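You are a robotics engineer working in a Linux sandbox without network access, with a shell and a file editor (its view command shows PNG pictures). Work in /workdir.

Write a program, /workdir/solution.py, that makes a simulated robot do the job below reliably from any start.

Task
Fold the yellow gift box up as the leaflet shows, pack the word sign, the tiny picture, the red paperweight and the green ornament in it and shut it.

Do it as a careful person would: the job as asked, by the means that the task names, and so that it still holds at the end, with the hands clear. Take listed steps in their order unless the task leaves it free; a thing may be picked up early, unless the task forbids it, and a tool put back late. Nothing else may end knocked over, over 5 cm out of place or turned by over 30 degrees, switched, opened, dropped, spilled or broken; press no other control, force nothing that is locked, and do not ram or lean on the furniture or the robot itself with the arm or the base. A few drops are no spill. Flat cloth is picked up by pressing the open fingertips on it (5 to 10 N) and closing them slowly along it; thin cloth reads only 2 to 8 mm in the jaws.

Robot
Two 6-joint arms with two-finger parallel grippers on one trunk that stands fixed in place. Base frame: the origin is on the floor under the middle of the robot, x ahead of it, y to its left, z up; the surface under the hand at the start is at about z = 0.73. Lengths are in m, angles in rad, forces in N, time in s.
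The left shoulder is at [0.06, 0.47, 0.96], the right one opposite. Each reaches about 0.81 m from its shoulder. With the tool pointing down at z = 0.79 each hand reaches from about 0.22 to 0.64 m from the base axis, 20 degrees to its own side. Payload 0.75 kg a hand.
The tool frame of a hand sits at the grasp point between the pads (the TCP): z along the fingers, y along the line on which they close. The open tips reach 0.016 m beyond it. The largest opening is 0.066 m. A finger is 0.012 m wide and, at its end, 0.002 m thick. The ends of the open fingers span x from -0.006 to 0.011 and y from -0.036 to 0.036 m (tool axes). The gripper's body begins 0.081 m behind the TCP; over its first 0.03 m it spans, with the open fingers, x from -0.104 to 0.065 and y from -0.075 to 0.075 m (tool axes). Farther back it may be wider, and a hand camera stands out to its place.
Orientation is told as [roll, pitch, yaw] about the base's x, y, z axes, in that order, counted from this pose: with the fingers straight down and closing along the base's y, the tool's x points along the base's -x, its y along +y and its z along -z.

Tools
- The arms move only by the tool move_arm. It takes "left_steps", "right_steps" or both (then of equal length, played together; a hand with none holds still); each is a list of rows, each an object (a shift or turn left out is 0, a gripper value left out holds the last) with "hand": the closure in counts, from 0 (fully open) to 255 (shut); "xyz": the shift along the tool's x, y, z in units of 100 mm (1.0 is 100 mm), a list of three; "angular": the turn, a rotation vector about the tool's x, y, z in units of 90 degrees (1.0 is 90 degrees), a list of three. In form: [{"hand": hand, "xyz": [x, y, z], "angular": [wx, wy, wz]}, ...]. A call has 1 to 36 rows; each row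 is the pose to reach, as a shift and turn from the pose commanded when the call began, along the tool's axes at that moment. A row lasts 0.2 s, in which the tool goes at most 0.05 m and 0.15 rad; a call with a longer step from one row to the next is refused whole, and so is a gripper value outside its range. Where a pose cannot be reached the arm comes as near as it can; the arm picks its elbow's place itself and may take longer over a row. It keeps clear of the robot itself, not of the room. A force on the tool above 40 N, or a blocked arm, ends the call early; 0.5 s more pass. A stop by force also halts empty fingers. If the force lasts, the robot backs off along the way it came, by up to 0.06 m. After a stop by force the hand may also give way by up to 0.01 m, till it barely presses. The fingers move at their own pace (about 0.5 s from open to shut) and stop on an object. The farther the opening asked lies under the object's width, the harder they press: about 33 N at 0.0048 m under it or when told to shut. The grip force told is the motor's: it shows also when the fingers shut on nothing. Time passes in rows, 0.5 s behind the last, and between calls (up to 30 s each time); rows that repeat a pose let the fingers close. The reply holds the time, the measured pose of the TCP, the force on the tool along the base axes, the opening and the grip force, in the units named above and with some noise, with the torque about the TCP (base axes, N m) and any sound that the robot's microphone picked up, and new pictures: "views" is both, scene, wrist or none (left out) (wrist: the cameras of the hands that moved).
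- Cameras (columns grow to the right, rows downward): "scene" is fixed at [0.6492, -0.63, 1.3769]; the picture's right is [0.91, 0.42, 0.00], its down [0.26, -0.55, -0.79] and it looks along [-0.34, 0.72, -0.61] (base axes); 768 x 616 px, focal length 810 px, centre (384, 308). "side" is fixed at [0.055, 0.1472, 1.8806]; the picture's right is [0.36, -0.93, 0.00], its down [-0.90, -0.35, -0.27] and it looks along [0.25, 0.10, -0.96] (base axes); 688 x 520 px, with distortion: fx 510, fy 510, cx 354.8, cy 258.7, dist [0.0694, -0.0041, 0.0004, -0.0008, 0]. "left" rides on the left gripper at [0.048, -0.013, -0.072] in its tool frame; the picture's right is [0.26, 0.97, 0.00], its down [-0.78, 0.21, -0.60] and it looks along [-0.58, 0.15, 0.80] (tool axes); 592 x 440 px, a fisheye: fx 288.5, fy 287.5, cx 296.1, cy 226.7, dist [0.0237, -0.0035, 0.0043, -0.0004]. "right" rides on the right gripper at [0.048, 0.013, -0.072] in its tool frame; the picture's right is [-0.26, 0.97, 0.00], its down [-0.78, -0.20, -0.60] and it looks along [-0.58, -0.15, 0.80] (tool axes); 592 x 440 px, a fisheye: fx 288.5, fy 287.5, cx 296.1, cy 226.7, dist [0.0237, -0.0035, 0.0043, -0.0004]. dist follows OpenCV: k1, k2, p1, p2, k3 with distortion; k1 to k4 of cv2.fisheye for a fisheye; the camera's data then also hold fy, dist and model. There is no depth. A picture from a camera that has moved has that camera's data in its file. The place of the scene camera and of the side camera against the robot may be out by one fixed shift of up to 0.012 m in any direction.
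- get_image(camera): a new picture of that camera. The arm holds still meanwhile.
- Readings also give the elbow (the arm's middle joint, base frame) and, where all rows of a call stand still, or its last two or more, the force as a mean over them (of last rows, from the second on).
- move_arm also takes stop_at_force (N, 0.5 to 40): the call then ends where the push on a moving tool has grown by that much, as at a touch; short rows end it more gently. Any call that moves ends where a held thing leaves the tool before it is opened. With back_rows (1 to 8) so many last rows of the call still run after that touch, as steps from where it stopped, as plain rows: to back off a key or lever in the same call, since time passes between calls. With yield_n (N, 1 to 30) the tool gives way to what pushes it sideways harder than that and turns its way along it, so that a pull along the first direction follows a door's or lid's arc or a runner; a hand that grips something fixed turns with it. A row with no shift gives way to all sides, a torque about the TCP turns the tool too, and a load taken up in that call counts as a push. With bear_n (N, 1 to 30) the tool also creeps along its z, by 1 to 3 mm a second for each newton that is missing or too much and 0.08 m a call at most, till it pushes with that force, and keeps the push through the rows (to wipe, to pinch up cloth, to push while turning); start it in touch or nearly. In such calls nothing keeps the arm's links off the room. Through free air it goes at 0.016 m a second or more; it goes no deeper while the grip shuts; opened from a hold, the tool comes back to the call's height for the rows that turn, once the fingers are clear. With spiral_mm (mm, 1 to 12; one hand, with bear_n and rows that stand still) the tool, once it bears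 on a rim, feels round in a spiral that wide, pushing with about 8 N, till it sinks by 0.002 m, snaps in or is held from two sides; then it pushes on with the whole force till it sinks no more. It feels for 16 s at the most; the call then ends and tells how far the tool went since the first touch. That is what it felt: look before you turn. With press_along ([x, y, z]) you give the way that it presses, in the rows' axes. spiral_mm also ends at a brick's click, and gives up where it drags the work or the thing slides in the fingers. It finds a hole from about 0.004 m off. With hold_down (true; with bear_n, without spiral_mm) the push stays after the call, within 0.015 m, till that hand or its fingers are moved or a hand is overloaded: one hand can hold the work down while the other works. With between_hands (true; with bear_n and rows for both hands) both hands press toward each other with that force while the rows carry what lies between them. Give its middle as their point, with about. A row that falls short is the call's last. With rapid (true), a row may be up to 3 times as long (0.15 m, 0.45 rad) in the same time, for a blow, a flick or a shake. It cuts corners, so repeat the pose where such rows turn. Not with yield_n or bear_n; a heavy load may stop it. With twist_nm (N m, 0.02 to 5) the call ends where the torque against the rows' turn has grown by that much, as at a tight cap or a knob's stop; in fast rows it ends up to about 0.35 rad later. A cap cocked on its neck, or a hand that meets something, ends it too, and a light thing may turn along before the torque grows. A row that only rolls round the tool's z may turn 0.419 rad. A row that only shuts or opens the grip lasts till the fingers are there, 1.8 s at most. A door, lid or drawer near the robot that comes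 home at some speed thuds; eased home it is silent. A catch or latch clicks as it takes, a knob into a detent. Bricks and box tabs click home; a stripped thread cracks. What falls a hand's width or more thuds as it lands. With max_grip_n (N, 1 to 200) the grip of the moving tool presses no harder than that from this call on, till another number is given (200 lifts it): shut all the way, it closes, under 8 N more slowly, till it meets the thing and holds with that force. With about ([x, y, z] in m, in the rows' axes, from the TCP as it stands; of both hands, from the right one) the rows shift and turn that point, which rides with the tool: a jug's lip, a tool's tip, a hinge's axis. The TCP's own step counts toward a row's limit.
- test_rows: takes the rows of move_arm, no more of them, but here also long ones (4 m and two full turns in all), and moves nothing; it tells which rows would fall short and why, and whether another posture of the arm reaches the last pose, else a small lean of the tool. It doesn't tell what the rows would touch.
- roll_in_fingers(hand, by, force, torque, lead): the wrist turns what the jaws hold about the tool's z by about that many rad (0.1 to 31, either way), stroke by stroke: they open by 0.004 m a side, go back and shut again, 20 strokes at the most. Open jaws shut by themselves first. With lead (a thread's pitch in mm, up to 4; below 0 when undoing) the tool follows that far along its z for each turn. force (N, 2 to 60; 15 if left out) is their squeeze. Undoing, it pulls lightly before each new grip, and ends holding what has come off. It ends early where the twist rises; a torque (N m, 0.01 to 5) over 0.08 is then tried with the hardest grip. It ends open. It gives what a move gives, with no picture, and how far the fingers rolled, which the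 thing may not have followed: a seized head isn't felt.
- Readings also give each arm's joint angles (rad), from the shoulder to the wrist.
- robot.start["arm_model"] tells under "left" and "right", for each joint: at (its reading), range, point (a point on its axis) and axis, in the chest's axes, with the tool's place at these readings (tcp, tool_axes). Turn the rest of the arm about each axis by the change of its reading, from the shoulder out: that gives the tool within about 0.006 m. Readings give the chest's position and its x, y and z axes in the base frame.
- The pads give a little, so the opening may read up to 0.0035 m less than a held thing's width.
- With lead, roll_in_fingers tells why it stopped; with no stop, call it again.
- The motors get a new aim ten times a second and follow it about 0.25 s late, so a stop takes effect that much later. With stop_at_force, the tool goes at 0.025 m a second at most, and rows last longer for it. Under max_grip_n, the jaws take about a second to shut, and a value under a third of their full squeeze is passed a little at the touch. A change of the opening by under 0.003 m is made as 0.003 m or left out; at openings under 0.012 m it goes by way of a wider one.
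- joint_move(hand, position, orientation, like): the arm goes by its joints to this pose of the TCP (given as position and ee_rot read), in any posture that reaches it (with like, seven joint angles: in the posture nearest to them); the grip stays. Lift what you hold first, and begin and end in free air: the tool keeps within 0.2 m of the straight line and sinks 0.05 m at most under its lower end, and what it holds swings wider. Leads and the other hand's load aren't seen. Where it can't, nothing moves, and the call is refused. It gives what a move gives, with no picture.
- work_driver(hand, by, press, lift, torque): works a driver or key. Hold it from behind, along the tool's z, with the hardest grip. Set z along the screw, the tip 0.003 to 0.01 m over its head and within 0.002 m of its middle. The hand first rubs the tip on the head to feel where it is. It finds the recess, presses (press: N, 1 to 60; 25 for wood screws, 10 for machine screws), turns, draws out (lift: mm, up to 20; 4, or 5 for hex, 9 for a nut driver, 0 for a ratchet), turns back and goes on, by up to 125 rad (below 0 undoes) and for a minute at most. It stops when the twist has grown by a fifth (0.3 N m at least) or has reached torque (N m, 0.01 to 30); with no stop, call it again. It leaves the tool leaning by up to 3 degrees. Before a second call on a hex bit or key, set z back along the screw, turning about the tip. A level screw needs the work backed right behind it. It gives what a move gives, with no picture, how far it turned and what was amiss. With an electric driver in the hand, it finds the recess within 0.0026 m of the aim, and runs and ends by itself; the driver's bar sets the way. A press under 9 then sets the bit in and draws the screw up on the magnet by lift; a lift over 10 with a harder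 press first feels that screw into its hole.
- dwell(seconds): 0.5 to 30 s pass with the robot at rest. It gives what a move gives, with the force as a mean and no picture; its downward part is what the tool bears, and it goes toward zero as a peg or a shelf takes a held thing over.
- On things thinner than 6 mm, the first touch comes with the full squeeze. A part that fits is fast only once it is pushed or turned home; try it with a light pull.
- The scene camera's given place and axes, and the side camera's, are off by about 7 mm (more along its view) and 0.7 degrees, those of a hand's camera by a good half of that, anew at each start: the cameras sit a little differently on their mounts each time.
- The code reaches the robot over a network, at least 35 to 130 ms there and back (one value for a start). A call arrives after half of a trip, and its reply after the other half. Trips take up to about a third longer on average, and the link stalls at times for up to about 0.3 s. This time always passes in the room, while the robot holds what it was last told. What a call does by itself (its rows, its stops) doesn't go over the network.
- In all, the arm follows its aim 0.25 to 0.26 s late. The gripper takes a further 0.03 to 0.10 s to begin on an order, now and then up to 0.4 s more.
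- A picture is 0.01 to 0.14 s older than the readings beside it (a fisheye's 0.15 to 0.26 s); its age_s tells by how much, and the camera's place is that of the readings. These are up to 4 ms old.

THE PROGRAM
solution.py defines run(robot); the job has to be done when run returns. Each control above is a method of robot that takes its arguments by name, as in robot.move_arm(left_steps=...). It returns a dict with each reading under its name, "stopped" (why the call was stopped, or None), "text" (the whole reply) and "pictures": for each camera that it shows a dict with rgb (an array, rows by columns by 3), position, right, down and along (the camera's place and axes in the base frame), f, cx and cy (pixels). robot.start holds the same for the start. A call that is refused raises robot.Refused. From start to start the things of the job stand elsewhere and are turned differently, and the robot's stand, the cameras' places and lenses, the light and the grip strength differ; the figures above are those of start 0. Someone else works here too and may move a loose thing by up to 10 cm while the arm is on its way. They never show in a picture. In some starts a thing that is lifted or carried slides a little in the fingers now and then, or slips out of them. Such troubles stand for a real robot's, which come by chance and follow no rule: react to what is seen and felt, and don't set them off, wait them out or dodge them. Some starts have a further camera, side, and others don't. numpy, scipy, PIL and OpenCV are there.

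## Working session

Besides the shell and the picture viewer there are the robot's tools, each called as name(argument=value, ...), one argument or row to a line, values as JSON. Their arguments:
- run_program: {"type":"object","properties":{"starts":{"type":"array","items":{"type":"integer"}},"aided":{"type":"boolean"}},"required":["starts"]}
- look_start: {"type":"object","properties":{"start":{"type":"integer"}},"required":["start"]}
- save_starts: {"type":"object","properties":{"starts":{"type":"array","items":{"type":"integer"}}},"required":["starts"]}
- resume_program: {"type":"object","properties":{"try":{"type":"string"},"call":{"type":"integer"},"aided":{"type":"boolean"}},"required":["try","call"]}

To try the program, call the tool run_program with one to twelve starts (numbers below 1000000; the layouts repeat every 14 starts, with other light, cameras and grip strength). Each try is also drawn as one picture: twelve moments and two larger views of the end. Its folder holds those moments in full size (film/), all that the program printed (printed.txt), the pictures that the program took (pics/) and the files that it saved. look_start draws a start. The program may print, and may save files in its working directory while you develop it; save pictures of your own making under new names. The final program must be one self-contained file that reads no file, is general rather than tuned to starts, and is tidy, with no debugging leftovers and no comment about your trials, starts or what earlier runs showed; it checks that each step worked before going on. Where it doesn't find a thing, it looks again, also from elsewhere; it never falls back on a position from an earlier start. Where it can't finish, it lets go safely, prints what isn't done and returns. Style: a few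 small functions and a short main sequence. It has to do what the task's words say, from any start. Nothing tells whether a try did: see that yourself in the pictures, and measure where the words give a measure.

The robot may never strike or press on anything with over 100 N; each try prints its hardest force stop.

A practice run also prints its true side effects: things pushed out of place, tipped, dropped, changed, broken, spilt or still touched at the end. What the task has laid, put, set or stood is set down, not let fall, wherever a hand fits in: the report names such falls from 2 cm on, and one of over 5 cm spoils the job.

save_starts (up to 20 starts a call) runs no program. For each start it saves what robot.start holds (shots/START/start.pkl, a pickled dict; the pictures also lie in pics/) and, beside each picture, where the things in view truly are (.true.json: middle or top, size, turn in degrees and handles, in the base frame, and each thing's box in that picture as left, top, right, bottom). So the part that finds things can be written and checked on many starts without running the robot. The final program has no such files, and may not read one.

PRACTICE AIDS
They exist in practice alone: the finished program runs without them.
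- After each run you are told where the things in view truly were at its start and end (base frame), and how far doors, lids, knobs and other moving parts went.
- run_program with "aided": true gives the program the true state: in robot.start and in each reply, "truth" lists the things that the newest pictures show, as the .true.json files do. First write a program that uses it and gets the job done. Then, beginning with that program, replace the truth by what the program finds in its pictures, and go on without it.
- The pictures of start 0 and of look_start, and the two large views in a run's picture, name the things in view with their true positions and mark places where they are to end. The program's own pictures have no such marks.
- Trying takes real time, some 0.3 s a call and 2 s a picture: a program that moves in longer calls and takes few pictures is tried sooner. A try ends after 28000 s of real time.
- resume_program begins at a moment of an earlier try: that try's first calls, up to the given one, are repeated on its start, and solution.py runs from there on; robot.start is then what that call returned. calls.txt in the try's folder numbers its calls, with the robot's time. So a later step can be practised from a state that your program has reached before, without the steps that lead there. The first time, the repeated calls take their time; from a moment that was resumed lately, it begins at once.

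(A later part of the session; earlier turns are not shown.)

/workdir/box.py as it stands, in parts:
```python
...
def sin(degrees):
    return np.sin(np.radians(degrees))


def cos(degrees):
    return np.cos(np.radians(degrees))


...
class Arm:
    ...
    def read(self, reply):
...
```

run_program(
  starts=[101,102,104,105,108,109,110,111,112,113],
  aided=false,
)

```text
start 101: the program ran to its end; ended at 2911 s after 959 calls; force stops 0; side effects: none; picture: runs/095_start101/film.png
truly, at the start (base frame, m): yellow gift box middle [0.287, 0.104, 0.731], turned -31.0 degrees; word sign middle [0.517, -0.06, 0.75], turned -41.0 degrees; yellow gift box inside top [0.288, 0.105, 0.733], turned -31.0 degrees; tiny picture middle [0.584, -0.138, 0.748], turned -55.0 degrees; red paperweight middle [0.441, -0.125, 0.751], turned -33.0 degrees; green ornament middle [0.506, -0.194, 0.75], turned -67.0 degrees; yellow gift box back wall middle [0.333, 0.182, 0.731], turned to -0.0 degrees (shut 90.0, open 0.0); yellow gift box right back ear middle [0.423, 0.128, 0.731], turned to 0.0 degrees (shut 90.0, open 0.0); yellow gift box right front ear middle [0.331, -0.028, 0.731], turned to 0.0 degrees (shut 90.0, open 0.0); yellow gift box right side middle [0.378, 0.05, 0.731], turned to 0.0 degrees (shut 90.0, open 0.0); yellow gift box lid middle [0.376, 0.255, 0.731], turned to 0.0 degrees (shut 90.0, open 0.0); yellow gift box left back ear middle [0.242, 0.234, 0.731], turned to 0.0 degrees (shut 90.0, open 0.0); yellow gift box left side middle [0.196, 0.157, 0.731], turned to 0.0 degrees (shut 90.0, open 0.0); yellow gift box right lid wing middle [0.46, 0.208, 0.731], turned to 0.0 degrees (shut 90.0, open 0.0); yellow gift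 box front wall middle [0.241, 0.026, 0.731], turned to -0.0 degrees (shut 90.0, open 0.0); yellow gift box inner wall middle [0.218, -0.013, 0.731], turned to -0.0 degrees (shut 90.0, open 0.0)
truly, at the end (base frame, m): yellow gift box middle [0.312, 0.067, 0.731], turned -44.0 degrees; word sign middle [0.282, 0.061, 0.744], turned 136.0 degrees; yellow gift box inside top [0.313, 0.068, 0.733], turned -44.0 degrees; tiny picture middle [0.308, 0.104, 0.742], turned -44.0 degrees; red paperweight middle [0.331, 0.019, 0.745], turned 45.0 degrees; green ornament middle [0.359, 0.063, 0.744], turned 4.0 degrees; yellow gift box left back ear middle [0.313, 0.159, 0.751], turned to 89.5 degrees (shut 90.0, open 0.0); yellow gift box left lid wing middle [0.258, 0.126, 0.753], turned to 94.4 degrees (shut 90.0, open 0.0); yellow gift box left side middle [0.25, 0.126, 0.751], turned to 89.7 degrees (shut 90.0, open 0.0); yellow gift box back wall middle [0.362, 0.119, 0.751], turned to 87.0 degrees (shut 90.0, open 0.0); yellow gift box lid middle [0.317, 0.072, 0.767], turned to 95.8 degrees (shut 90.0, open 0.0); yellow gift box right back ear middle [0.404, 0.072, 0.75], turned to 89.4 degrees (shut 90.0, open 0.0); yellow gift box left front ear middle [0.221, 0.06, 0.751], turned to 89.5 degrees (shut 90.0, open 0.0); yellow gift box wall top middle [0.266, 0.018, 0.771], turned to 78.6 degrees (shut 90.0, open 0.0); yellow gift box lid flap middle [0.271, 0.024, 0.749], turned to 83.6 degrees (shut 90.0, open 0.0); yellow gift box inner wall middle [0.268, 0.02, 0.753], turned to 100.1 degrees (shut 90.0, open 0.0)
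truly, parts that move: yellow gift box back wall turns from 90 (shut) to 0 (open) degrees: -0 at the start, -0.8 to 90.6 on the way, 87 at the end; yellow gift box right back ear turns from 90 (shut) to 0 (open) degrees: 0 at the start, -71.9 to 150.1 on the way, 89.4 at the end; yellow gift box right front ear turns from 90 (shut) to 0 (open) degrees: 0 at the start, -71.9 to 151.9 on the way, 89.5 at the end; yellow gift box right side turns from 90 (shut) to 0 (open) degrees: 0 at the start, -0.1 to 158.4 on the way, 91.4 at the end; yellow gift box lid turns from 90 (shut) to 0 (open) degrees: 0 at the start, -0.1 to 95.9 on the way, 95.8 at the end; yellow gift box left back ear turns from 90 (shut) to 0 (open) degrees: 0 at the start, -68.9 to 145.7 on the way, 89.5 at the end; yellow gift box left side turns from 90 (shut) to 0 (open) degrees: 0 at the start, -0.1 to 157.4 on the way, 89.7 at the end; yellow gift box right lid wing turns from 90 (shut) to 0 (open) degrees: 0 at the start, 0 to 172 on the way, 102.8 at the end

start 102: the program ran to its end; ended at 2937 s after 976 calls; force stops 0; side effects: none; picture: runs/095_start102/film.png
truly, at the start (base frame, m): yellow gift box middle [0.311, 0.161, 0.731], turned -33.0 degrees; word sign middle [0.598, -0.034, 0.75], turned -64.0 degrees; yellow gift box inside top [0.312, 0.163, 0.733], turned -33.0 degrees; tiny picture middle [0.629, -0.131, 0.748], turned -78.0 degrees; red paperweight middle [0.503, -0.064, 0.751], turned -56.0 degrees; green ornament middle [0.536, -0.153, 0.75], turned -90.0 degrees; yellow gift box back wall middle [0.361, 0.237, 0.731], turned to -0.0 degrees (shut 90.0, open 0.0); yellow gift box right back ear middle [0.448, 0.179, 0.731], turned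 to 0.0 degrees (shut 90.0, open 0.0); yellow gift box right side middle [0.399, 0.104, 0.731], turned to 0.0 degrees (shut 90.0, open 0.0); yellow gift box lid middle [0.407, 0.308, 0.731], turned to 0.0 degrees (shut 90.0, open 0.0); yellow gift box left back ear middle [0.273, 0.294, 0.731], turned to 0.0 degrees (shut 90.0, open 0.0); yellow gift box right lid wing middle [0.488, 0.258, 0.731], turned to 0.0 degrees (shut 90.0, open 0.0); yellow gift box left side middle [0.223, 0.219, 0.731], turned to 0.0 degrees (shut 90.0, open 0.0); yellow gift box front wall middle [0.262, 0.086, 0.731], turned to -0.0 degrees (shut 90.0, open 0.0); yellow gift box left lid wing middle [0.329, 0.362, 0.731], turned to 0.0 degrees (shut 90.0, open 0.0); yellow gift box right front ear middle [0.349, 0.027, 0.731], turned to 0.0 degrees (shut 90.0, open 0.0)
truly, at the end (base frame, m): yellow gift box middle [0.32, 0.073, 0.731], turned -41.0 degrees; word sign middle [0.289, 0.07, 0.744], turned -41.0 degrees; yellow gift box inside top [0.321, 0.074, 0.733], turned -41.0 degrees; tiny picture middle [0.318, 0.112, 0.742], turned -41.0 degrees; red paperweight middle [0.345, 0.03, 0.745], turned 139.0 degrees; green ornament middle [0.368, 0.07, 0.744], turned -12.0 degrees; yellow gift box left back ear middle [0.316, 0.165, 0.751], turned to 89.7 degrees (shut 90.0, open 0.0); yellow gift box left lid wing middle [0.263, 0.129, 0.753], turned to 93.6 degrees (shut 90.0, open 0.0); yellow gift box left side middle [0.255, 0.128, 0.751], turned to 89.7 degrees (shut 90.0, open 0.0); yellow gift box back wall middle [0.367, 0.127, 0.751], turned to 87.1 degrees (shut 90.0, open 0.0); yellow gift box lid middle [0.325, 0.078, 0.767], turned to 95.8 degrees (shut 90.0, open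 0.0); yellow gift box right back ear middle [0.412, 0.083, 0.751], turned to 89.3 degrees (shut 90.0, open 0.0); yellow gift box left front ear middle [0.23, 0.061, 0.751], turned to 89.5 degrees (shut 90.0, open 0.0); yellow gift box wall top middle [0.276, 0.021, 0.771], turned to 78.8 degrees (shut 90.0, open 0.0); yellow gift box lid flap middle [0.282, 0.027, 0.749], turned to 81.9 degrees (shut 90.0, open 0.0); yellow gift box inner wall middle [0.279, 0.024, 0.753], turned to 101.3 degrees (shut 90.0, open 0.0)
truly, parts that move: yellow gift box back wall turns from 90 (shut) to 0 (open) degrees: -0 at the start, -0.5 to 90.6 on the way, 87.1 at the end; yellow gift box right back ear turns from 90 (shut) to 0 (open) degrees: 0 at the start, -74.2 to 148.5 on the way, 89.3 at the end; yellow gift box right side turns from 90 (shut) to 0 (open) degrees: 0 at the start, -0.1 to 159.1 on the way, 89.6 at the end; yellow gift box lid turns from 90 (shut) to 0 (open) degrees: 0 at the start, -0.1 to 95.8 on the way, 95.8 at the end; yellow gift box left back ear turns from 90 (shut) to 0 (open) degrees: 0 at the start, -44.3 to 145.2 on the way, 89.7 at the end; yellow gift box right lid wing turns from 90 (shut) to 0 (open) degrees: 0 at the start, 0 to 172 on the way, 102.6 at the end; yellow gift box left side turns from 90 (shut) to 0 (open) degrees: 0 at the start, -0.1 to 150.1 on the way, 89.7 at the end; yellow gift box front wall turns from 90 (shut) to 0 (open) degrees: -0 at the start, -0.6 to 91.5 on the way, 89.5 at the end

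start 104: the program ran to its end; ended at 3034 s after 999 calls; force stops 0; side effects: none; picture: runs/095_start104/film.png
truly, at the start (base frame, m): yellow gift box middle [0.335, 0.173, 0.731], turned -9.0 degrees; word sign middle [0.516, -0.043, 0.75], turned -36.0 degrees; yellow gift box inside top [0.335, 0.175, 0.733], turned -9.0 degrees; tiny picture middle [0.588, -0.115, 0.748], turned -50.0 degrees; red paperweight middle [0.445, -0.113, 0.751], turned -28.0 degrees; green ornament middle [0.515, -0.177, 0.75], turned -62.0 degrees; yellow gift box right side middle [0.439, 0.157, 0.731], turned to 0.0 degrees (shut 90.0, open 0.0); yellow gift box right front ear middle [0.425, 0.067, 0.731], turned to 0.0 degrees (shut 90.0, open 0.0); yellow gift box front wall middle [0.321, 0.084, 0.731], turned to -0.0 degrees (shut 90.0, open 0.0); yellow gift box wall top middle [0.318, 0.062, 0.731], turned to -0.0 degrees (shut 90.0, open 0.0); yellow gift box right back ear middle [0.452, 0.246, 0.731], turned to 0.0 degrees (shut 90.0, open 0.0); yellow gift box back wall middle [0.349, 0.263, 0.731], turned to -0.0 degrees (shut 90.0, open 0.0); yellow gift box inner wall middle [0.314, 0.039, 0.731], turned to 0.0 degrees (shut 90.0, open 0.0); yellow gift box left side middle [0.231, 0.189, 0.731], turned to 0.0 degrees (shut 90.0, open 0.0); gift board middle [0.512, -0.107, 0.734], turned -42.0 degrees; yellow gift box left front ear middle [0.217, 0.099, 0.731], turned to 0.0 degrees (shut 90.0, open 0.0)
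truly, at the end (base frame, m): yellow gift box middle [0.31, 0.065, 0.731], turned -42.0 degrees; word sign middle [0.283, 0.064, 0.744], turned 135.0 degrees; yellow gift box inside top [0.311, 0.067, 0.733], turned -42.0 degrees; tiny picture middle [0.308, 0.104, 0.742], turned -45.0 degrees; red paperweight middle [0.331, 0.02, 0.745], turned -133.0 degrees; green ornament middle [0.358, 0.063, 0.744], turned 95.0 degrees; yellow gift box left back ear middle [0.308, 0.158, 0.751], turned to 89.3 degrees (shut 90.0, open 0.0); yellow gift box left lid wing middle [0.253, 0.123, 0.753], turned to 92.5 degrees (shut 90.0, open 0.0); yellow gift box left side middle [0.246, 0.123, 0.751], turned to 89.7 degrees (shut 90.0, open 0.0); yellow gift box back wall middle [0.358, 0.119, 0.751], turned to 87.0 degrees (shut 90.0, open 0.0); yellow gift box lid middle [0.314, 0.071, 0.767], turned to 95.9 degrees (shut 90.0, open 0.0); yellow gift box right back ear middle [0.402, 0.073, 0.751], turned to 89.3 degrees (shut 90.0, open 0.0); yellow gift box left front ear middle [0.219, 0.056, 0.751], turned to 89.5 degrees (shut 90.0, open 0.0); yellow gift box wall top middle [0.264, 0.015, 0.771], turned to 81.0 degrees (shut 90.0, open 0.0); yellow gift box right front ear middle [0.31, -0.026, 0.751], turned to 89.5 degrees (shut 90.0, open 0.0); yellow gift box lid flap middle [0.27, 0.021, 0.749], turned to 81.6 degrees (shut 90.0, open 0.0)
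truly, parts that move: yellow gift box right side turns from 90 (shut) to 0 (open) degrees: 0 at the start, -0.1 to 159.4 on the way, 89.7 at the end; yellow gift box right front ear turns from 90 (shut) to 0 (open) degrees: 0 at the start, -75.3 to 156.6 on the way, 89.5 at the end; yellow gift box front wall turns from 90 (shut) to 0 (open) degrees: -0 at the start, -0 to 91.8 on the way, 89.4 at the end; yellow gift box wall top turns from 90 (shut) to 0 (open) degrees: -0 at the start, -0 to 89.9 on the way, 81 at the end; yellow gift box right back ear turns from 90 (shut) to 0 (open) degrees: 0 at the start, -75.3 to 156 on the way, 89.3 at the end; yellow gift box back wall turns from 90 (shut) to 0 (open) degrees: -0 at the start, -0.5 to 90.7 on the way, 87 at the end; yellow gift box inner wall turns from 90 (shut) to 0 (open) degrees: 0 at the start, 0 to 109.5 on the way, 99.4 at the end; yellow gift box left side turns from 90 (shut) to 0 (open) degrees: 0 at the start, -0.1 to 157.1 on the way, 89.7 at the end

start 105: the program ran to its end; ended at 3012 s after 1002 calls; force stops 0; side effects: none; picture: runs/095_start105/film.png
truly, at the start (base frame, m): yellow gift box middle [0.352, 0.197, 0.731], turned -55.0 degrees; word sign middle [0.506, -0.021, 0.75], turned -32.0 degrees; yellow gift box inside top [0.353, 0.198, 0.733], turned -55.0 degrees; tiny picture middle [0.583, -0.088, 0.748], turned -46.0 degrees; red paperweight middle [0.44, -0.096, 0.751], turned -24.0 degrees; green ornament middle [0.515, -0.155, 0.75], turned -58.0 degrees; yellow gift box back wall middle [0.426, 0.248, 0.731], turned to -0.0 degrees (shut 90.0, open 0.0); yellow gift box left side middle [0.292, 0.284, 0.731], turned to 0.0 degrees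 (shut 90.0, open 0.0); yellow gift box front wall middle [0.278, 0.146, 0.731], turned to -0.0 degrees (shut 90.0, open 0.0); yellow gift box right side middle [0.412, 0.11, 0.731], turned to 0.0 degrees (shut 90.0, open 0.0); yellow gift box left back ear middle [0.366, 0.334, 0.731], turned to 0.0 degrees (shut 90.0, open 0.0); yellow gift box right back ear middle [0.485, 0.161, 0.731], turned to 0.0 degrees (shut 90.0, open 0.0); yellow gift box wall top middle [0.259, 0.133, 0.731], turned to -0.0 degrees (shut 90.0, open 0.0); yellow gift box left front ear middle [0.217, 0.232, 0.731], turned to 0.0 degrees (shut 90.0, open 0.0); yellow gift box right front ear middle [0.336, 0.059, 0.731], turned to 0.0 degrees (shut 90.0, open 0.0); yellow gift box inner wall middle [0.24, 0.12, 0.731], turned to 0.0 degrees (shut 90.0, open 0.0)
truly, at the end (base frame, m): yellow gift box middle [0.313, 0.07, 0.731], turned -42.0 degrees; word sign middle [0.284, 0.067, 0.744], turned 137.0 degrees; yellow gift box inside top [0.314, 0.071, 0.733], turned -42.0 degrees; tiny picture middle [0.309, 0.111, 0.742], turned -43.0 degrees; red paperweight middle [0.332, 0.03, 0.745], turned -134.0 degrees; green ornament middle [0.364, 0.072, 0.744], turned 98.0 degrees; yellow gift box left back ear middle [0.312, 0.163, 0.751], turned to 89.3 degrees (shut 90.0, open 0.0); yellow gift box left lid wing middle [0.258, 0.128, 0.753], turned to 95.1 degrees (shut 90.0, open 0.0); yellow gift box left side middle [0.25, 0.128, 0.751], turned to 89.7 degrees (shut 90.0, open 0.0); yellow gift box back wall middle [0.361, 0.123, 0.751], turned to 87.0 degrees (shut 90.0, open 0.0); yellow gift box lid middle [0.318, 0.075, 0.767], turned to 95.9 degrees (shut 90.0, open 0.0); yellow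 gift box left front ear middle [0.222, 0.062, 0.751], turned to 89.5 degrees (shut 90.0, open 0.0); yellow gift box right back ear middle [0.405, 0.078, 0.75], turned to 89.3 degrees (shut 90.0, open 0.0); yellow gift box wall top middle [0.268, 0.02, 0.771], turned to 81.4 degrees (shut 90.0, open 0.0); yellow gift box lid flap middle [0.273, 0.026, 0.749], turned to 83.3 degrees (shut 90.0, open 0.0); yellow gift box inner wall middle [0.27, 0.023, 0.752], turned to 97.6 degrees (shut 90.0, open 0.0)
truly, parts that move: yellow gift box back wall turns from 90 (shut) to 0 (open) degrees: -0 at the start, -0.8 to 90.7 on the way, 87 at the end; yellow gift box left side turns from 90 (shut) to 0 (open) degrees: 0 at the start, -0.2 to 159.7 on the way, 89.7 at the end; yellow gift box front wall turns from 90 (shut) to 0 (open) degrees: -0 at the start, -0 to 91.7 on the way, 89.3 at the end; yellow gift box right side turns from 90 (shut) to 0 (open) degrees: 0 at the start, -0.1 to 159.8 on the way, 91.1 at the end; yellow gift box left back ear turns from 90 (shut) to 0 (open) degrees: 0 at the start, -76.1 to 145.5 on the way, 89.3 at the end; yellow gift box right back ear turns from 90 (shut) to 0 (open) degrees: 0 at the start, -76.4 to 153.9 on the way, 89.3 at the end; yellow gift box wall top turns from 90 (shut) to 0 (open) degrees: -0 at the start, -0.3 to 92.7 on the way, 81.4 at the end; yellow gift box left front ear turns from 90 (shut) to 0 (open) degrees: 0 at the start, -76.1 to 159.3 on the way, 89.5 at the end

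start 108: the program ran to its end; ended at 3247 s after 1044 calls; force stops 0; side effects: none; picture: runs/095_start108/film.png
truly, at the start (base frame, m): yellow gift box middle [0.384, 0.079, 0.731], turned -34.0 degrees; word sign middle [0.606, -0.049, 0.75], turned -56.0 degrees; yellow gift box inside top [0.385, 0.08, 0.733], turned -34.0 degrees; tiny picture middle [0.65, -0.141, 0.748], turned -70.0 degrees; red paperweight middle [0.516, -0.092, 0.751], turned -48.0 degrees; green ornament middle [0.561, -0.176, 0.75], turned -82.0 degrees; yellow gift box left side middle [0.296, 0.137, 0.731], turned to 0.0 degrees (shut 90.0, open 0.0); yellow gift box left back ear middle [0.346, 0.211, 0.731], turned to 0.0 degrees (shut 90.0, open 0.0); yellow gift box left front ear middle [0.246, 0.061, 0.731], turned to 0.0 degrees (shut 90.0, open 0.0); yellow gift box back wall middle [0.434, 0.154, 0.731], turned to -0.0 degrees (shut 90.0, open 0.0); yellow gift box front wall middle [0.334, 0.004, 0.731], turned to -0.0 degrees (shut 90.0, open 0.0); yellow gift box wall top middle [0.321, -0.015, 0.731], turned to -0.0 degrees (shut 90.0, open 0.0); yellow gift box inner wall middle [0.308, -0.034, 0.731], turned to 0.0 degrees (shut 90.0, open 0.0); yellow gift box right side middle [0.471, 0.02, 0.731], turned to 0.0 degrees (shut 90.0, open 0.0); yellow gift box right front ear middle [0.42, -0.055, 0.731], turned to 0.0 degrees (shut 90.0, open 0.0); yellow gift box left lid wing middle [0.403, 0.28, 0.731], turned to 0.0 degrees (shut 90.0, open 0.0)
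truly, at the end (base frame, m): yellow gift box middle [0.312, 0.072, 0.731], turned -42.0 degrees; word sign middle [0.282, 0.072, 0.744], turned 138.0 degrees; yellow gift box inside top [0.313, 0.073, 0.733], turned -42.0 degrees; tiny picture middle [0.31, 0.108, 0.742], turned -41.0 degrees; red paperweight middle [0.336, 0.028, 0.745], turned -42.0 degrees; green ornament middle [0.364, 0.071, 0.744], turned -10.0 degrees; yellow gift box left back ear middle [0.31, 0.164, 0.751], turned to 89.3 degrees (shut 90.0, open 0.0); yellow gift box left lid wing middle [0.256, 0.129, 0.753], turned to 92.8 degrees (shut 90.0, open 0.0); yellow gift box left side middle [0.248, 0.128, 0.751], turned to 89.7 degrees (shut 90.0, open 0.0); yellow gift box back wall middle [0.36, 0.125, 0.751], turned to 87.0 degrees (shut 90.0, open 0.0); yellow gift box lid middle [0.317, 0.077, 0.767], turned to 95.8 degrees (shut 90.0, open 0.0); yellow gift box right back ear middle [0.404, 0.08, 0.751], turned to 89.3 degrees (shut 90.0, open 0.0); yellow gift box left front ear middle [0.222, 0.062, 0.751], turned to 89.5 degrees (shut 90.0, open 0.0); yellow gift box wall top middle [0.267, 0.021, 0.771], turned to 85.2 degrees (shut 90.0, open 0.0); yellow gift box lid flap middle [0.273, 0.027, 0.749], turned to 83.6 degrees (shut 90.0, open 0.0); yellow gift box inner wall middle [0.27, 0.024, 0.752], turned to 93.7 degrees (shut 90.0, open 0.0)
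truly, parts that move: yellow gift box left side turns from 90 (shut) to 0 (open) degrees: 0 at the start, -0.1 to 158.4 on the way, 89.7 at the end; yellow gift box left back ear turns from 90 (shut) to 0 (open) degrees: 0 at the start, -72 to 146.8 on the way, 89.3 at the end; yellow gift box left front ear turns from 90 (shut) to 0 (open) degrees: 0 at the start, -72.1 to 158.8 on the way, 89.5 at the end; yellow gift box back wall turns from 90 (shut) to 0 (open) degrees: -0 at the start, -0.4 to 90.6 on the way, 87 at the end; yellow gift box front wall turns from 90 (shut) to 0 (open) degrees: -0 at the start, -0 to 91.2 on the way, 89.2 at the end; yellow gift box wall top turns from 90 (shut) to 0 (open) degrees: -0 at the start, -0.1 to 96.2 on the way, 85.2 at the end; yellow gift box inner wall turns from 90 (shut) to 0 (open) degrees: 0 at the start, 0 to 109.1 on the way, 93.7 at the end; yellow gift box right side turns from 90 (shut) to 0 (open) degrees: 0 at the start, -0.1 to 159.7 on the way, 89.7 at the end

start 109: the program ran to its end; ended at 2913 s after 935 calls; force stops 0; side effects: none; picture: runs/095_start109/film.png
truly, at the start (base frame, m): yellow gift box middle [0.377, 0.061, 0.731], turned -60.0 degrees; word sign middle [0.537, -0.069, 0.75], turned -48.0 degrees; yellow gift box inside top [0.378, 0.062, 0.733], turned -60.0 degrees; tiny picture middle [0.592, -0.154, 0.748], turned -62.0 degrees; red paperweight middle [0.453, -0.123, 0.751], turned -40.0 degrees; green ornament middle [0.508, -0.2, 0.75], turned -74.0 degrees; yellow gift box left back ear middle [0.401, 0.197, 0.731], turned to 0.0 degrees (shut 90.0, open 0.0); yellow gift box left side middle [0.323, 0.152, 0.731], turned to 0.0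 degrees (shut 90.0, open 0.0); yellow gift box back wall middle [0.454, 0.107, 0.731], turned to -0.0 degrees (shut 90.0, open 0.0); yellow gift box left lid wing middle [0.482, 0.233, 0.731], turned to 0.0 degrees (shut 90.0, open 0.0); yellow gift box lid middle [0.528, 0.149, 0.731], turned to 0.0 degrees (shut 90.0, open 0.0); yellow gift box left front ear middle [0.245, 0.105, 0.731], turned to 0.0 degrees (shut 90.0, open 0.0); yellow gift box front wall middle [0.299, 0.015, 0.731], turned to -0.0 degrees (shut 90.0, open 0.0); yellow gift box right front ear middle [0.351, -0.076, 0.731], turned to 0.0 degrees (shut 90.0, open 0.0); yellow gift box right back ear middle [0.507, 0.016, 0.731], turned to 0.0 degrees (shut 90.0, open 0.0); yellow gift box wall top middle [0.279, 0.004, 0.731], turned to -0.0 degrees (shut 90.0, open 0.0)
truly, at the end (base frame, m): yellow gift box middle [0.311, 0.068, 0.731], turned -44.0 degrees; word sign middle [0.28, 0.066, 0.744], turned 136.0 degrees; yellow gift box inside top [0.312, 0.069, 0.733], turned -44.0 degrees; tiny picture middle [0.306, 0.105, 0.742], turned -44.0 degrees; red paperweight middle [0.332, 0.021, 0.745], turned 45.0 degrees; green ornament middle [0.357, 0.064, 0.744], turned 170.0 degrees; yellow gift box left back ear middle [0.312, 0.16, 0.751], turned to 89.3 degrees (shut 90.0, open 0.0); yellow gift box left lid wing middle [0.257, 0.127, 0.753], turned to 95.0 degrees (shut 90.0, open 0.0); yellow gift box left side middle [0.249, 0.127, 0.751], turned to 89.7 degrees (shut 90.0, open 0.0); yellow gift box back wall middle [0.36, 0.12, 0.751], turned to 87.0 degrees (shut 90.0, open 0.0); yellow gift box lid middle [0.315, 0.073, 0.767], turned to 95.9 degrees (shut 90.0, open 0.0);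 yellow gift box left front ear middle [0.22, 0.062, 0.751], turned to 89.5 degrees (shut 90.0, open 0.0); yellow gift box right back ear middle [0.403, 0.073, 0.751], turned to 89.3 degrees (shut 90.0, open 0.0); yellow gift box wall top middle [0.264, 0.019, 0.771], turned to 83.8 degrees (shut 90.0, open 0.0); yellow gift box lid flap middle [0.269, 0.025, 0.749], turned to 81.9 degrees (shut 90.0, open 0.0); yellow gift box inner wall middle [0.266, 0.022, 0.752], turned to 96.4 degrees (shut 90.0, open 0.0)
truly, parts that move: yellow gift box left back ear turns from 90 (shut) to 0 (open) degrees: 0 at the start, -54.7 to 147 on the way, 89.3 at the end; yellow gift box left side turns from 90 (shut) to 0 (open) degrees: 0 at the start, -0.2 to 153.1 on the way, 89.7 at the end; yellow gift box back wall turns from 90 (shut) to 0 (open) degrees: -0 at the start, -0.4 to 90.6 on the way, 87 at the end; yellow gift box left lid wing turns from 90 (shut) to 0 (open) degrees: 0 at the start, -0.2 to 160.2 on the way, 95 at the end; yellow gift box lid turns from 90 (shut) to 0 (open) degrees: 0 at the start, -0.2 to 96 on the way, 95.9 at the end; yellow gift box left front ear turns from 90 (shut) to 0 (open) degrees: 0 at the start, -54.8 to 159.3 on the way, 89.5 at the end; yellow gift box front wall turns from 90 (shut) to 0 (open) degrees: -0 at the start, -0 to 91.4 on the way, 89.3 at the end; yellow gift box right front ear turns from 90 (shut) to 0 (open) degrees: 0 at the start, -74.1 to 152.5 on the way, 89.5 at the end

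start 110: the program ran to its end; ended at 3127 s after 1048 calls; force stops 0; side effects: none; picture: runs/095_start110/film.png
truly, at the start (base frame, m): yellow gift box middle [0.383, 0.166, 0.731], turned -31.0 degrees; word sign middle [0.507, -0.035, 0.75], turned -30.0 degrees; yellow gift box inside top [0.384, 0.167, 0.733], turned -31.0 degrees; tiny picture middle [0.586, -0.099, 0.748], turned -44.0 degrees; red paperweight middle [0.444, -0.113, 0.751], turned -22.0 degrees; green ornament middle [0.521, -0.169, 0.75], turned -56.0 degrees; yellow gift box front wall middle [0.336, 0.089, 0.731], turned to -0.0 degrees (shut 90.0, open 0.0); yellow gift box back wall middle [0.43, 0.243, 0.731], turned to -0.0 degrees (shut 90.0, open 0.0); yellow gift box right side middle [0.472, 0.111, 0.731], turned to 0.0 degrees (shut 90.0, open 0.0); yellow gift box wall top middle [0.324, 0.069, 0.731], turned to -0.0 degrees (shut 90.0, open 0.0); yellow gift box left side middle [0.293, 0.221, 0.731], turned to 0.0 degrees (shut 90.0, open 0.0); yellow gift box inner wall middle [0.312, 0.05, 0.731], turned to 0.0 degrees (shut 90.0, open 0.0); yellow gift box right front ear middle [0.425, 0.033, 0.731], turned to 0.0 degrees (shut 90.0, open 0.0); yellow gift box right back ear middle [0.519, 0.188, 0.731], turned to 0.0 degrees (shut 90.0, open 0.0); yellow gift box left front ear middle [0.246, 0.142, 0.731], turned to 0.0 degrees (shut 90.0, open 0.0); yellow gift box left back ear middle [0.34, 0.297, 0.731], turned to 0.0 degrees (shut 90.0, open 0.0)
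truly, at the end (base frame, m): yellow gift box middle [0.318, 0.072, 0.731], turned -40.0 degrees; word sign middle [0.292, 0.07, 0.744], turned 137.0 degrees; yellow gift box inside top [0.319, 0.073, 0.733], turned -40.0 degrees; tiny picture middle [0.316, 0.108, 0.742], turned -43.0 degrees; red paperweight middle [0.344, 0.025, 0.745], turned 50.0 degrees; green ornament middle [0.367, 0.074, 0.744], turned -73.0 degrees; yellow gift box left back ear middle [0.312, 0.164, 0.751], turned to 89.3 degrees (shut 90.0, open 0.0); yellow gift box left lid wing middle [0.26, 0.127, 0.753], turned to 96.3 degrees (shut 90.0, open 0.0); yellow gift box left side middle [0.252, 0.127, 0.751], turned to 89.7 degrees (shut 90.0, open 0.0); yellow gift box back wall middle [0.364, 0.127, 0.751], turned to 87.0 degrees (shut 90.0, open 0.0); yellow gift box lid middle [0.322, 0.077, 0.767], turned to 95.8 degrees (shut 90.0, open 0.0); yellow gift box right back ear middle [0.409, 0.083, 0.751], turned to 89.3 degrees (shut 90.0, open 0.0); yellow gift box left front ear middle [0.227, 0.06, 0.751], turned to 89.5 degrees (shut 90.0, open 0.0); yellow gift box wall top middle [0.274, 0.02, 0.771], turned to 77.4 degrees (shut 90.0, open 0.0); yellow gift box lid flap middle [0.28, 0.026, 0.749], turned to 83.6 degrees (shut 90.0, open 0.0); yellow gift box inner wall middle [0.277, 0.023, 0.753], turned to 101.3 degrees (shut 90.0, open 0.0)
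truly, parts that move: yellow gift box front wall turns from 90 (shut) to 0 (open) degrees: -0 at the start, -4.7 to 91.7 on the way, 89.4 at the end; yellow gift box back wall turns from 90 (shut) to 0 (open) degrees: -0 at the start, -0.6 to 90.6 on the way, 87 at the end; yellow gift box right side turns from 90 (shut) to 0 (open) degrees: 0 at the start, 0 to 159 on the way, 89.7 at the end; yellow gift box wall top turns from 90 (shut) to 0 (open) degrees: -0 at the start, -0 to 89.4 on the way, 77.4 at the end; yellow gift box left side turns from 90 (shut) to 0 (open) degrees: 0 at the start, -0.1 to 153.2 on the way, 89.7 at the end; yellow gift box inner wall turns from 90 (shut) to 0 (open) degrees: 0 at the start, 0 to 110.2 on the way, 101.3 at the end; yellow gift box right front ear turns from 90 (shut) to 0 (open) degrees: 0 at the start, -74.1 to 162.2 on the way, 89.5 at the end; yellow gift box right back ear turns from 90 (shut) to 0 (open) degrees: 0 at the start, -74 to 148.2 on the way, 89.3 at the end
tiny picture: it is not where it was
green ornament: it is not in the hand

start 111: the program ran to its end; ended at 3540 s after 1162 calls; force stops 0; side effects: none; picture: runs/095_start111/film.png
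truly, at the start (base frame, m): yellow gift box middle [0.362, 0.204, 0.731], turned -74.0 degrees; word sign middle [0.504, -0.056, 0.75], turned -33.0 degrees; yellow gift box inside top [0.364, 0.204, 0.733], turned -74.0 degrees; tiny picture middle [0.58, -0.124, 0.748], turned -47.0 degrees; red paperweight middle [0.437, -0.131, 0.751], turned -25.0 degrees; green ornament middle [0.511, -0.19, 0.75], turned -59.0 degrees; gift board middle [0.504, -0.12, 0.734], turned -39.0 degrees; yellow gift box back wall middle [0.449, 0.229, 0.731], turned to -0.0 degrees (shut 90.0, open 0.0); yellow gift box right side middle [0.391, 0.103, 0.731], turned to 0.0 degrees (shut 90.0, open 0.0); yellow gift box front wall middle [0.276, 0.179, 0.731], turned to -0.0 degrees (shut 90.0, open 0.0); yellow gift box left side middle [0.334, 0.305, 0.731], turned to 0.0 degrees (shut 90.0, open 0.0); yellow gift box wall top middle [0.254, 0.173, 0.731], turned to -0.0 degrees (shut 90.0, open 0.0); yellow gift box right back ear middle [0.477, 0.128, 0.731], turned to 0.0 degrees (shut 90.0, open 0.0); yellow gift box right front ear middle [0.303, 0.078, 0.731], turned to 0.0 degrees (shut 90.0, open 0.0); yellow gift box inner wall middle [0.232, 0.167, 0.731], turned to 0.0 degrees (shut 90.0, open 0.0); yellow gift box left back ear middle [0.42, 0.329, 0.731], turned to 0.0 degrees (shut 90.0, open 0.0)
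truly, at the end (base frame, m): yellow gift box middle [0.312, 0.068, 0.731], turned -40.0 degrees; word sign middle [0.29, 0.066, 0.744], turned 132.0 degrees; yellow gift box inside top [0.313, 0.07, 0.733], turned -40.0 degrees; tiny picture middle [0.322, 0.108, 0.742], turned -42.0 degrees; red paperweight middle [0.338, 0.025, 0.745], turned -132.0 degrees; green ornament middle [0.368, 0.063, 0.744], turned 155.0 degrees; yellow gift box left back ear middle [0.308, 0.161, 0.751], turned to 89.3 degrees (shut 90.0, open 0.0); yellow gift box left lid wing middle [0.255, 0.124, 0.753], turned to 96.3 degrees (shut 90.0, open 0.0); yellow gift box left side middle [0.247, 0.124, 0.751], turned to 89.6 degrees (shut 90.0, open 0.0); yellow gift box back wall middle [0.358, 0.123, 0.751], turned to 87.4 degrees (shut 90.0, open 0.0); yellow gift box lid middle [0.316, 0.074, 0.767], turned to 95.5 degrees (shut 90.0, open 0.0); yellow gift box right back ear middle [0.403, 0.079, 0.75], turned to 89.5 degrees (shut 90.0, open 0.0); yellow gift box left front ear middle [0.221, 0.057, 0.751], turned to 89.5 degrees (shut 90.0, open 0.0); yellow gift box wall top middle [0.268, 0.017, 0.771], turned to 81.6 degrees (shut 90.0, open 0.0); yellow gift box right front ear middle [0.314, -0.022, 0.75], turned to 89.5 degrees (shut 90.0, open 0.0); yellow gift box lid flap middle [0.273, 0.023, 0.749], turned to 84.0 degrees (shut 90.0, open 0.0)
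truly, parts that move: yellow gift box back wall turns from 90 (shut) to 0 (open) degrees: -0 at the start, -1.2 to 90.6 on the way, 87.4 at the end; yellow gift box right side turns from 90 (shut) to 0 (open) degrees: 0 at the start, -0.1 to 157.5 on the way, 91.3 at the end; yellow gift box front wall turns from 90 (shut) to 0 (open) degrees: -0 at the start, -0.1 to 91.1 on the way, 89.3 at the end; yellow gift box left side turns from 90 (shut) to 0 (open) degrees: 0 at the start, -0.2 to 158.9 on the way, 89.6 at the end; yellow gift box wall top turns from 90 (shut) to 0 (open) degrees: -0 at the start, -0.4 to 95 on the way, 81.6 at the end; yellow gift box right back ear turns from 90 (shut) to 0 (open) degrees: 0 at the start, -69 to 150.2 on the way, 89.5 at the end; yellow gift box right front ear turns from 90 (shut) to 0 (open) degrees: 0 at the start, -69 to 153.8 on the way, 89.5 at the end; yellow gift box inner wall turns from 90 (shut) to 0 (open) degrees: 0 at the start, 0 to 111 on the way, 97.3 at the end
left side: there is no place where both hands reach the box

start 112: the program ran to its end; ended at 3230 s after 1033 calls; force stops 0; side effects: none; picture: runs/095_start112/film.png
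truly, at the start (base frame, m): yellow gift box middle [0.325, 0.118, 0.731], turned -18.0 degrees; word sign middle [0.516, -0.037, 0.75], turned -32.0 degrees; yellow gift box inside top [0.326, 0.119, 0.733], turned -18.0 degrees; tiny picture middle [0.594, -0.103, 0.748], turned -46.0 degrees; red paperweight middle [0.451, -0.113, 0.751], turned -24.0 degrees; green ornament middle [0.526, -0.171, 0.75], turned -58.0 degrees; yellow gift box right side middle [0.425, 0.085, 0.731], turned to 0.0 degrees (shut 90.0, open 0.0); yellow gift box right back ear middle [0.452, 0.171, 0.731], turned to 0.0 degrees (shut 90.0, open 0.0); yellow gift box back wall middle [0.353, 0.204, 0.731], turned to -0.0 degrees (shut 90.0, open 0.0); gift board middle [0.517, -0.101, 0.734], turned -38.0 degrees; yellow gift box right front ear middle [0.397, -0.002, 0.731], turned to 0.0 degrees (shut 90.0, open 0.0); yellow gift box right lid wing middle [0.47, 0.258, 0.731], turned to 0.0 degrees (shut 90.0, open 0.0); yellow gift box front wall middle [0.297, 0.032, 0.731], turned to -0.0 degrees (shut 90.0, open 0.0); yellow gift box lid middle [0.379, 0.284, 0.731], turned to 0.0 degrees (shut 90.0, open 0.0); yellow gift box wall top middle [0.29, 0.01, 0.731], turned to -0.0 degrees (shut 90.0, open 0.0); yellow gift box inner wall middle [0.284, -0.012, 0.731], turned to 0.0 degrees (shut 90.0, open 0.0)
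truly, at the end (base frame, m): yellow gift box middle [0.315, 0.068, 0.731], turned -43.0 degrees; word sign middle [0.283, 0.068, 0.744], turned 137.0 degrees; yellow gift box inside top [0.316, 0.07, 0.733], turned -43.0 degrees; tiny picture middle [0.31, 0.109, 0.742], turned -43.0 degrees; red paperweight middle [0.336, 0.025, 0.745], turned 46.0 degrees; green ornament middle [0.357, 0.063, 0.744], turned -35.0 degrees; yellow gift box left back ear middle [0.314, 0.161, 0.751], turned to 89.3 degrees (shut 90.0, open 0.0); yellow gift box left lid wing middle [0.26, 0.127, 0.753], turned to 94.2 degrees (shut 90.0, open 0.0); yellow gift box left side middle [0.252, 0.127, 0.751], turned to 89.7 degrees (shut 90.0, open 0.0); yellow gift box back wall middle [0.363, 0.121, 0.751], turned to 87.0 degrees (shut 90.0, open 0.0); yellow gift box lid middle [0.319, 0.074, 0.767], turned to 95.9 degrees (shut 90.0, open 0.0); yellow gift box right back ear middle [0.407, 0.075, 0.751], turned to 89.3 degrees (shut 90.0, open 0.0); yellow gift box left front ear middle [0.224, 0.061, 0.751], turned to 89.5 degrees (shut 90.0, open 0.0); yellow gift box wall top middle [0.268, 0.019, 0.771], turned to 78.8 degrees (shut 90.0, open 0.0); yellow gift box lid flap middle [0.274, 0.025, 0.749], turned to 83.6 degrees (shut 90.0, open 0.0); yellow gift box inner wall middle [0.271, 0.022, 0.753], turned to 99.9 degrees (shut 90.0, open 0.0)
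truly, parts that move: yellow gift box right side turns from 90 (shut) to 0 (open) degrees: 0 at the start, 0 to 146.1 on the way, 89.7 at the end; yellow gift box right back ear turns from 90 (shut) to 0 (open) degrees: 0 at the start, -27.9 to 153.3 on the way, 89.3 at the end; yellow gift box back wall turns from 90 (shut) to 0 (open) degrees: -0 at the start, -0.5 to 90.7 on the way, 87 at the end; yellow gift box right front ear turns from 90 (shut) to 0 (open) degrees: 0 at the start, -27.9 to 154.1 on the way, 89.5 at the end; yellow gift box right lid wing turns from 90 (shut) to 0 (open) degrees: 0 at the start, -0.1 to 170.4 on the way, 101.1 at the end; yellow gift box front wall turns from 90 (shut) to 0 (open) degrees: -0 at the start, -0.4 to 91.8 on the way, 89.4 at the end; yellow gift box lid turns from 90 (shut) to 0 (open) degrees: 0 at the start, -2.5 to 95.9 on the way, 95.9 at the end; yellow gift box wall top turns from 90 (shut) to 0 (open) degrees: -0 at the start, -0 to 89.4 on the way, 78.8 at the end

start 113: the program ran to its end; ended at 3304 s after 1122 calls; force stops 0; side effects: none; picture: runs/095_start113/film.png
truly, at the start (base frame, m): yellow gift box middle [0.292, 0.093, 0.731], turned -47.0 degrees; word sign middle [0.559, -0.056, 0.75], turned -60.0 degrees; yellow gift box inside top [0.293, 0.094, 0.733], turned -47.0 degrees; tiny picture middle [0.596, -0.151, 0.748], turned -74.0 degrees; red paperweight middle [0.466, -0.092, 0.751], turned -52.0 degrees; green ornament middle [0.504, -0.179, 0.75], turned -86.0 degrees; yellow gift box right front ear middle [0.296, -0.046, 0.731], turned to 0.0 degrees (shut 90.0, open 0.0); gift board middle [0.53, -0.113, 0.734], turned -66.0 degrees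; yellow gift box back wall middle [0.358, 0.154, 0.731], turned to -0.0 degrees (shut 90.0, open 0.0); yellow gift box right side middle [0.363, 0.015, 0.731], turned to 0.0 degrees (shut 90.0, open 0.0); yellow gift box right back ear middle [0.429, 0.076, 0.731], turned to 0.0 degrees (shut 90.0, open 0.0); yellow gift box lid middle [0.421, 0.211, 0.731], turned to -0.0 degrees (shut 90.0, open 0.0); yellow gift box front wall middle [0.225, 0.032, 0.731], turned to -0.0 degrees (shut 90.0, open 0.0); yellow gift box left back ear middle [0.287, 0.231, 0.731], turned to 0.0 degrees (shut 90.0, open 0.0); yellow gift box left side middle [0.221, 0.17, 0.731], turned to 0.0 degrees (shut 90.0, open 0.0); yellow gift box right lid wing middle [0.488, 0.143, 0.731], turned to 0.0 degrees (shut 90.0, open 0.0)
truly, at the end (base frame, m): yellow gift box middle [0.311, 0.065, 0.731], turned -42.0 degrees; word sign middle [0.279, 0.057, 0.744], turned -43.0 degrees; yellow gift box inside top [0.312, 0.066, 0.733], turned -42.0 degrees; tiny picture middle [0.31, 0.104, 0.742], turned -43.0 degrees; red paperweight middle [0.334, 0.018, 0.745], turned 49.0 degrees; green ornament middle [0.361, 0.064, 0.744], turned 77.0 degrees; yellow gift box left back ear middle [0.309, 0.158, 0.751], turned to 89.3 degrees (shut 90.0, open 0.0); yellow gift box left lid wing middle [0.255, 0.122, 0.753], turned to 95.5 degrees (shut 90.0, open 0.0); yellow gift box left side middle [0.247, 0.123, 0.751], turned to 89.7 degrees (shut 90.0, open 0.0); yellow gift box back wall middle [0.359, 0.118, 0.751], turned to 87.0 degrees (shut 90.0, open 0.0); yellow gift box lid middle [0.315, 0.07, 0.767], turned to 95.9 degrees (shut 90.0, open 0.0); yellow gift box right back ear middle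 [0.403, 0.073, 0.751], turned to 89.3 degrees (shut 90.0, open 0.0); yellow gift box left front ear middle [0.22, 0.056, 0.751], turned to 89.5 degrees (shut 90.0, open 0.0); yellow gift box wall top middle [0.265, 0.015, 0.771], turned to 83.1 degrees (shut 90.0, open 0.0); yellow gift box lid flap middle [0.271, 0.021, 0.749], turned to 81.5 degrees (shut 90.0, open 0.0); yellow gift box inner wall middle [0.268, 0.018, 0.752], turned to 97.4 degrees (shut 90.0, open 0.0)
truly, parts that move: yellow gift box right front ear turns from 90 (shut) to 0 (open) degrees: 0 at the start, -65.5 to 151.6 on the way, 89.5 at the end; yellow gift box back wall turns from 90 (shut) to 0 (open) degrees: -0 at the start, -0.4 to 90.7 on the way, 87 at the end; yellow gift box right side turns from 90 (shut) to 0 (open) degrees: 0 at the start, -0.1 to 156.4 on the way, 89.7 at the end; yellow gift box right back ear turns from 90 (shut) to 0 (open) degrees: 0 at the start, -65.4 to 155.6 on the way, 89.3 at the end; yellow gift box lid turns from 90 (shut) to 0 (open) degrees: -0 at the start, -1.5 to 95.9 on the way, 95.9 at the end; yellow gift box front wall turns from 90 (shut) to 0 (open) degrees: -0 at the start, -0.1 to 90.8 on the way, 89.4 at the end; yellow gift box left back ear turns from 90 (shut) to 0 (open) degrees: 0 at the start, -69.9 to 141.1 on the way, 89.3 at the end; yellow gift box left side turns from 90 (shut) to 0 (open) degrees: 0 at the start, -0.1 to 157.7 on the way, 89.7 at the end
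```

```bash
cd /workdir && ls runs/095_start101/film | tail -5 && python3 - <<'EOF'
import cv2,numpy as np,glob
ims=[]
for s in (101,102,104,105,108,109,110,111,112,113):
    im=cv2.imread('runs/095_start%d/film.png'%s); print(s,im.shape,repr(open('runs/095_start%d/printed.txt'%s).read()))
EOF
python3 - <<'EOF'
import numpy as np
D={101:((.312,.067,-44),(.282,.061,136),(.308,.104,-44),(.331,.019,45),(.359,.063,4)),
102:((.32,.073,-41),(.289,.07,-41),(.318,.112,-41),(.345,.03,139),(.368,.07,-12)),
104:((.31,.065,-42),(.283,.064,135),(.308,.104,-45),(.331,.02,-133),(.358,.063,95)),
105:((.313,.07,-42),(.284,.067,137),(.309,.111,-43),(.332,.03,-134),(.364,.072,98)),
108:((.312,.072,-42),(.282,.072,138),(.31,.108,-41),(.336,.028,-42),(.364,.071,-10)),
109:((.311,.068,-44),(.28,.066,136),(.306,.105,-44),(.332,.021,45),(.357,.064,170)),
110:((.318,.072,-40),(.292,.07,137),(.316,.108,-43),(.344,.025,50),(.367,.074,-73)),
111:((.312,.068,-40),(.29,.066,132),(.322,.108,-42),(.338,.025,-132),(.368,.063,155)),
112:((.315,.068,-43),(.283,.068,137),(.31,.109,-43),(.336,.025,46),(.357,.063,-35)),
113:((.311,.065,-42),(.279,.057,-43),(.31,.104,-43),(.334,.018,49),(.361,.064,77))}
H=[(42,13),(26,26),(18,18),None]
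for s,(b,*G) in D.items():
    R=lambda a:np.array([[np.cos(a),-np.sin(a)],[np.sin(a),np.cos(a)]]); o=''
    for g,h in zip(G,H):
        c=R(-np.radians(b[2]))@(np.array(g[:2])-b[:2])*1000-(0,1.5)
        e=np.abs(R(np.radians(g[2]-b[2])))@h if h else np.array([23,23])
        o+=' c%s margin%s |'%(c.round().astype(int),((72,52)-np.abs(c)-e).round().astype(int))
    print(s,o)
EOF
```

```text
07_1186s.png
08_1638s.png
09_2039s.png
10_2646s.png
11_2911s.png
101 (1000, 1280, 3) ''
102 (1000, 1280, 3) ''
104 (1000, 1280, 3) ''
105 (1000, 1280, 3) ''
108 (1000, 1280, 3) ''
109 (1000, 1280, 3) ''
110 (1000, 1280, 3) 'tiny picture: it is not where it was\ngreen ornament: it is not in the hand\n'
111 (1000, 1280, 3) 'left side: there is no place where both hands reach the box\n'
112 (1000, 1280, 3) ''
113 (1000, 1280, 3) ''
101  c[-17 -27] margin[13 12] | c[-29  22] margin[17  4] | c[ 47 -23] margin[ 7 11] | c[37 28] margin[12  1] |
102  c[-21 -24] margin[ 9 15] | c[-27  27] margin[19 -1] | c[ 47 -18] margin[ 7 16] | c[38 28] margin[11  1] |
104  c[-19 -20] margin[10 17] | c[-28  26] margin[17 -1] | c[ 46 -21] margin[ 8 13] | c[37 29] margin[12  0] |
105  c[-20 -23] margin[10 15] | c[-30  26] margin[15 -1] | c[ 41 -19] margin[12 15] | c[37 34] margin[12 -5] |
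108  c[-22 -22] margin[ 8 17] | c[-26  24] margin[20  2] | c[ 47 -18] margin[ 7 16] | c[39 33] margin[10 -4] |
109  c[-21 -24] margin[ 9 15] | c[-29  22] margin[17  4] | c[ 48 -21] margin[ 6 13] | c[36 28] margin[13  1] |
110  c[-19 -20] margin[11 17] | c[-25  25] margin[20  0] | c[ 50 -21] margin[ 4 13] | c[36 32] margin[13 -3] |
111  c[-16 -17] margin[13 16] | c[-18  36] margin[ 27 -10] | c[ 48 -18] margin[ 6 16] | c[46 31] margin[ 3 -2] |
112  c[-23 -23] margin[ 7 16] | c[-32  25] margin[14  1] | c[ 45 -19] margin[ 9 15] | c[34 23] margin[15  6] |
113  c[-18 -29] margin[11  9] | c[-27  27] margin[19 -1] | c[ 49 -21] margin[ 5 13] | c[38 31] margin[11 -2] |
```

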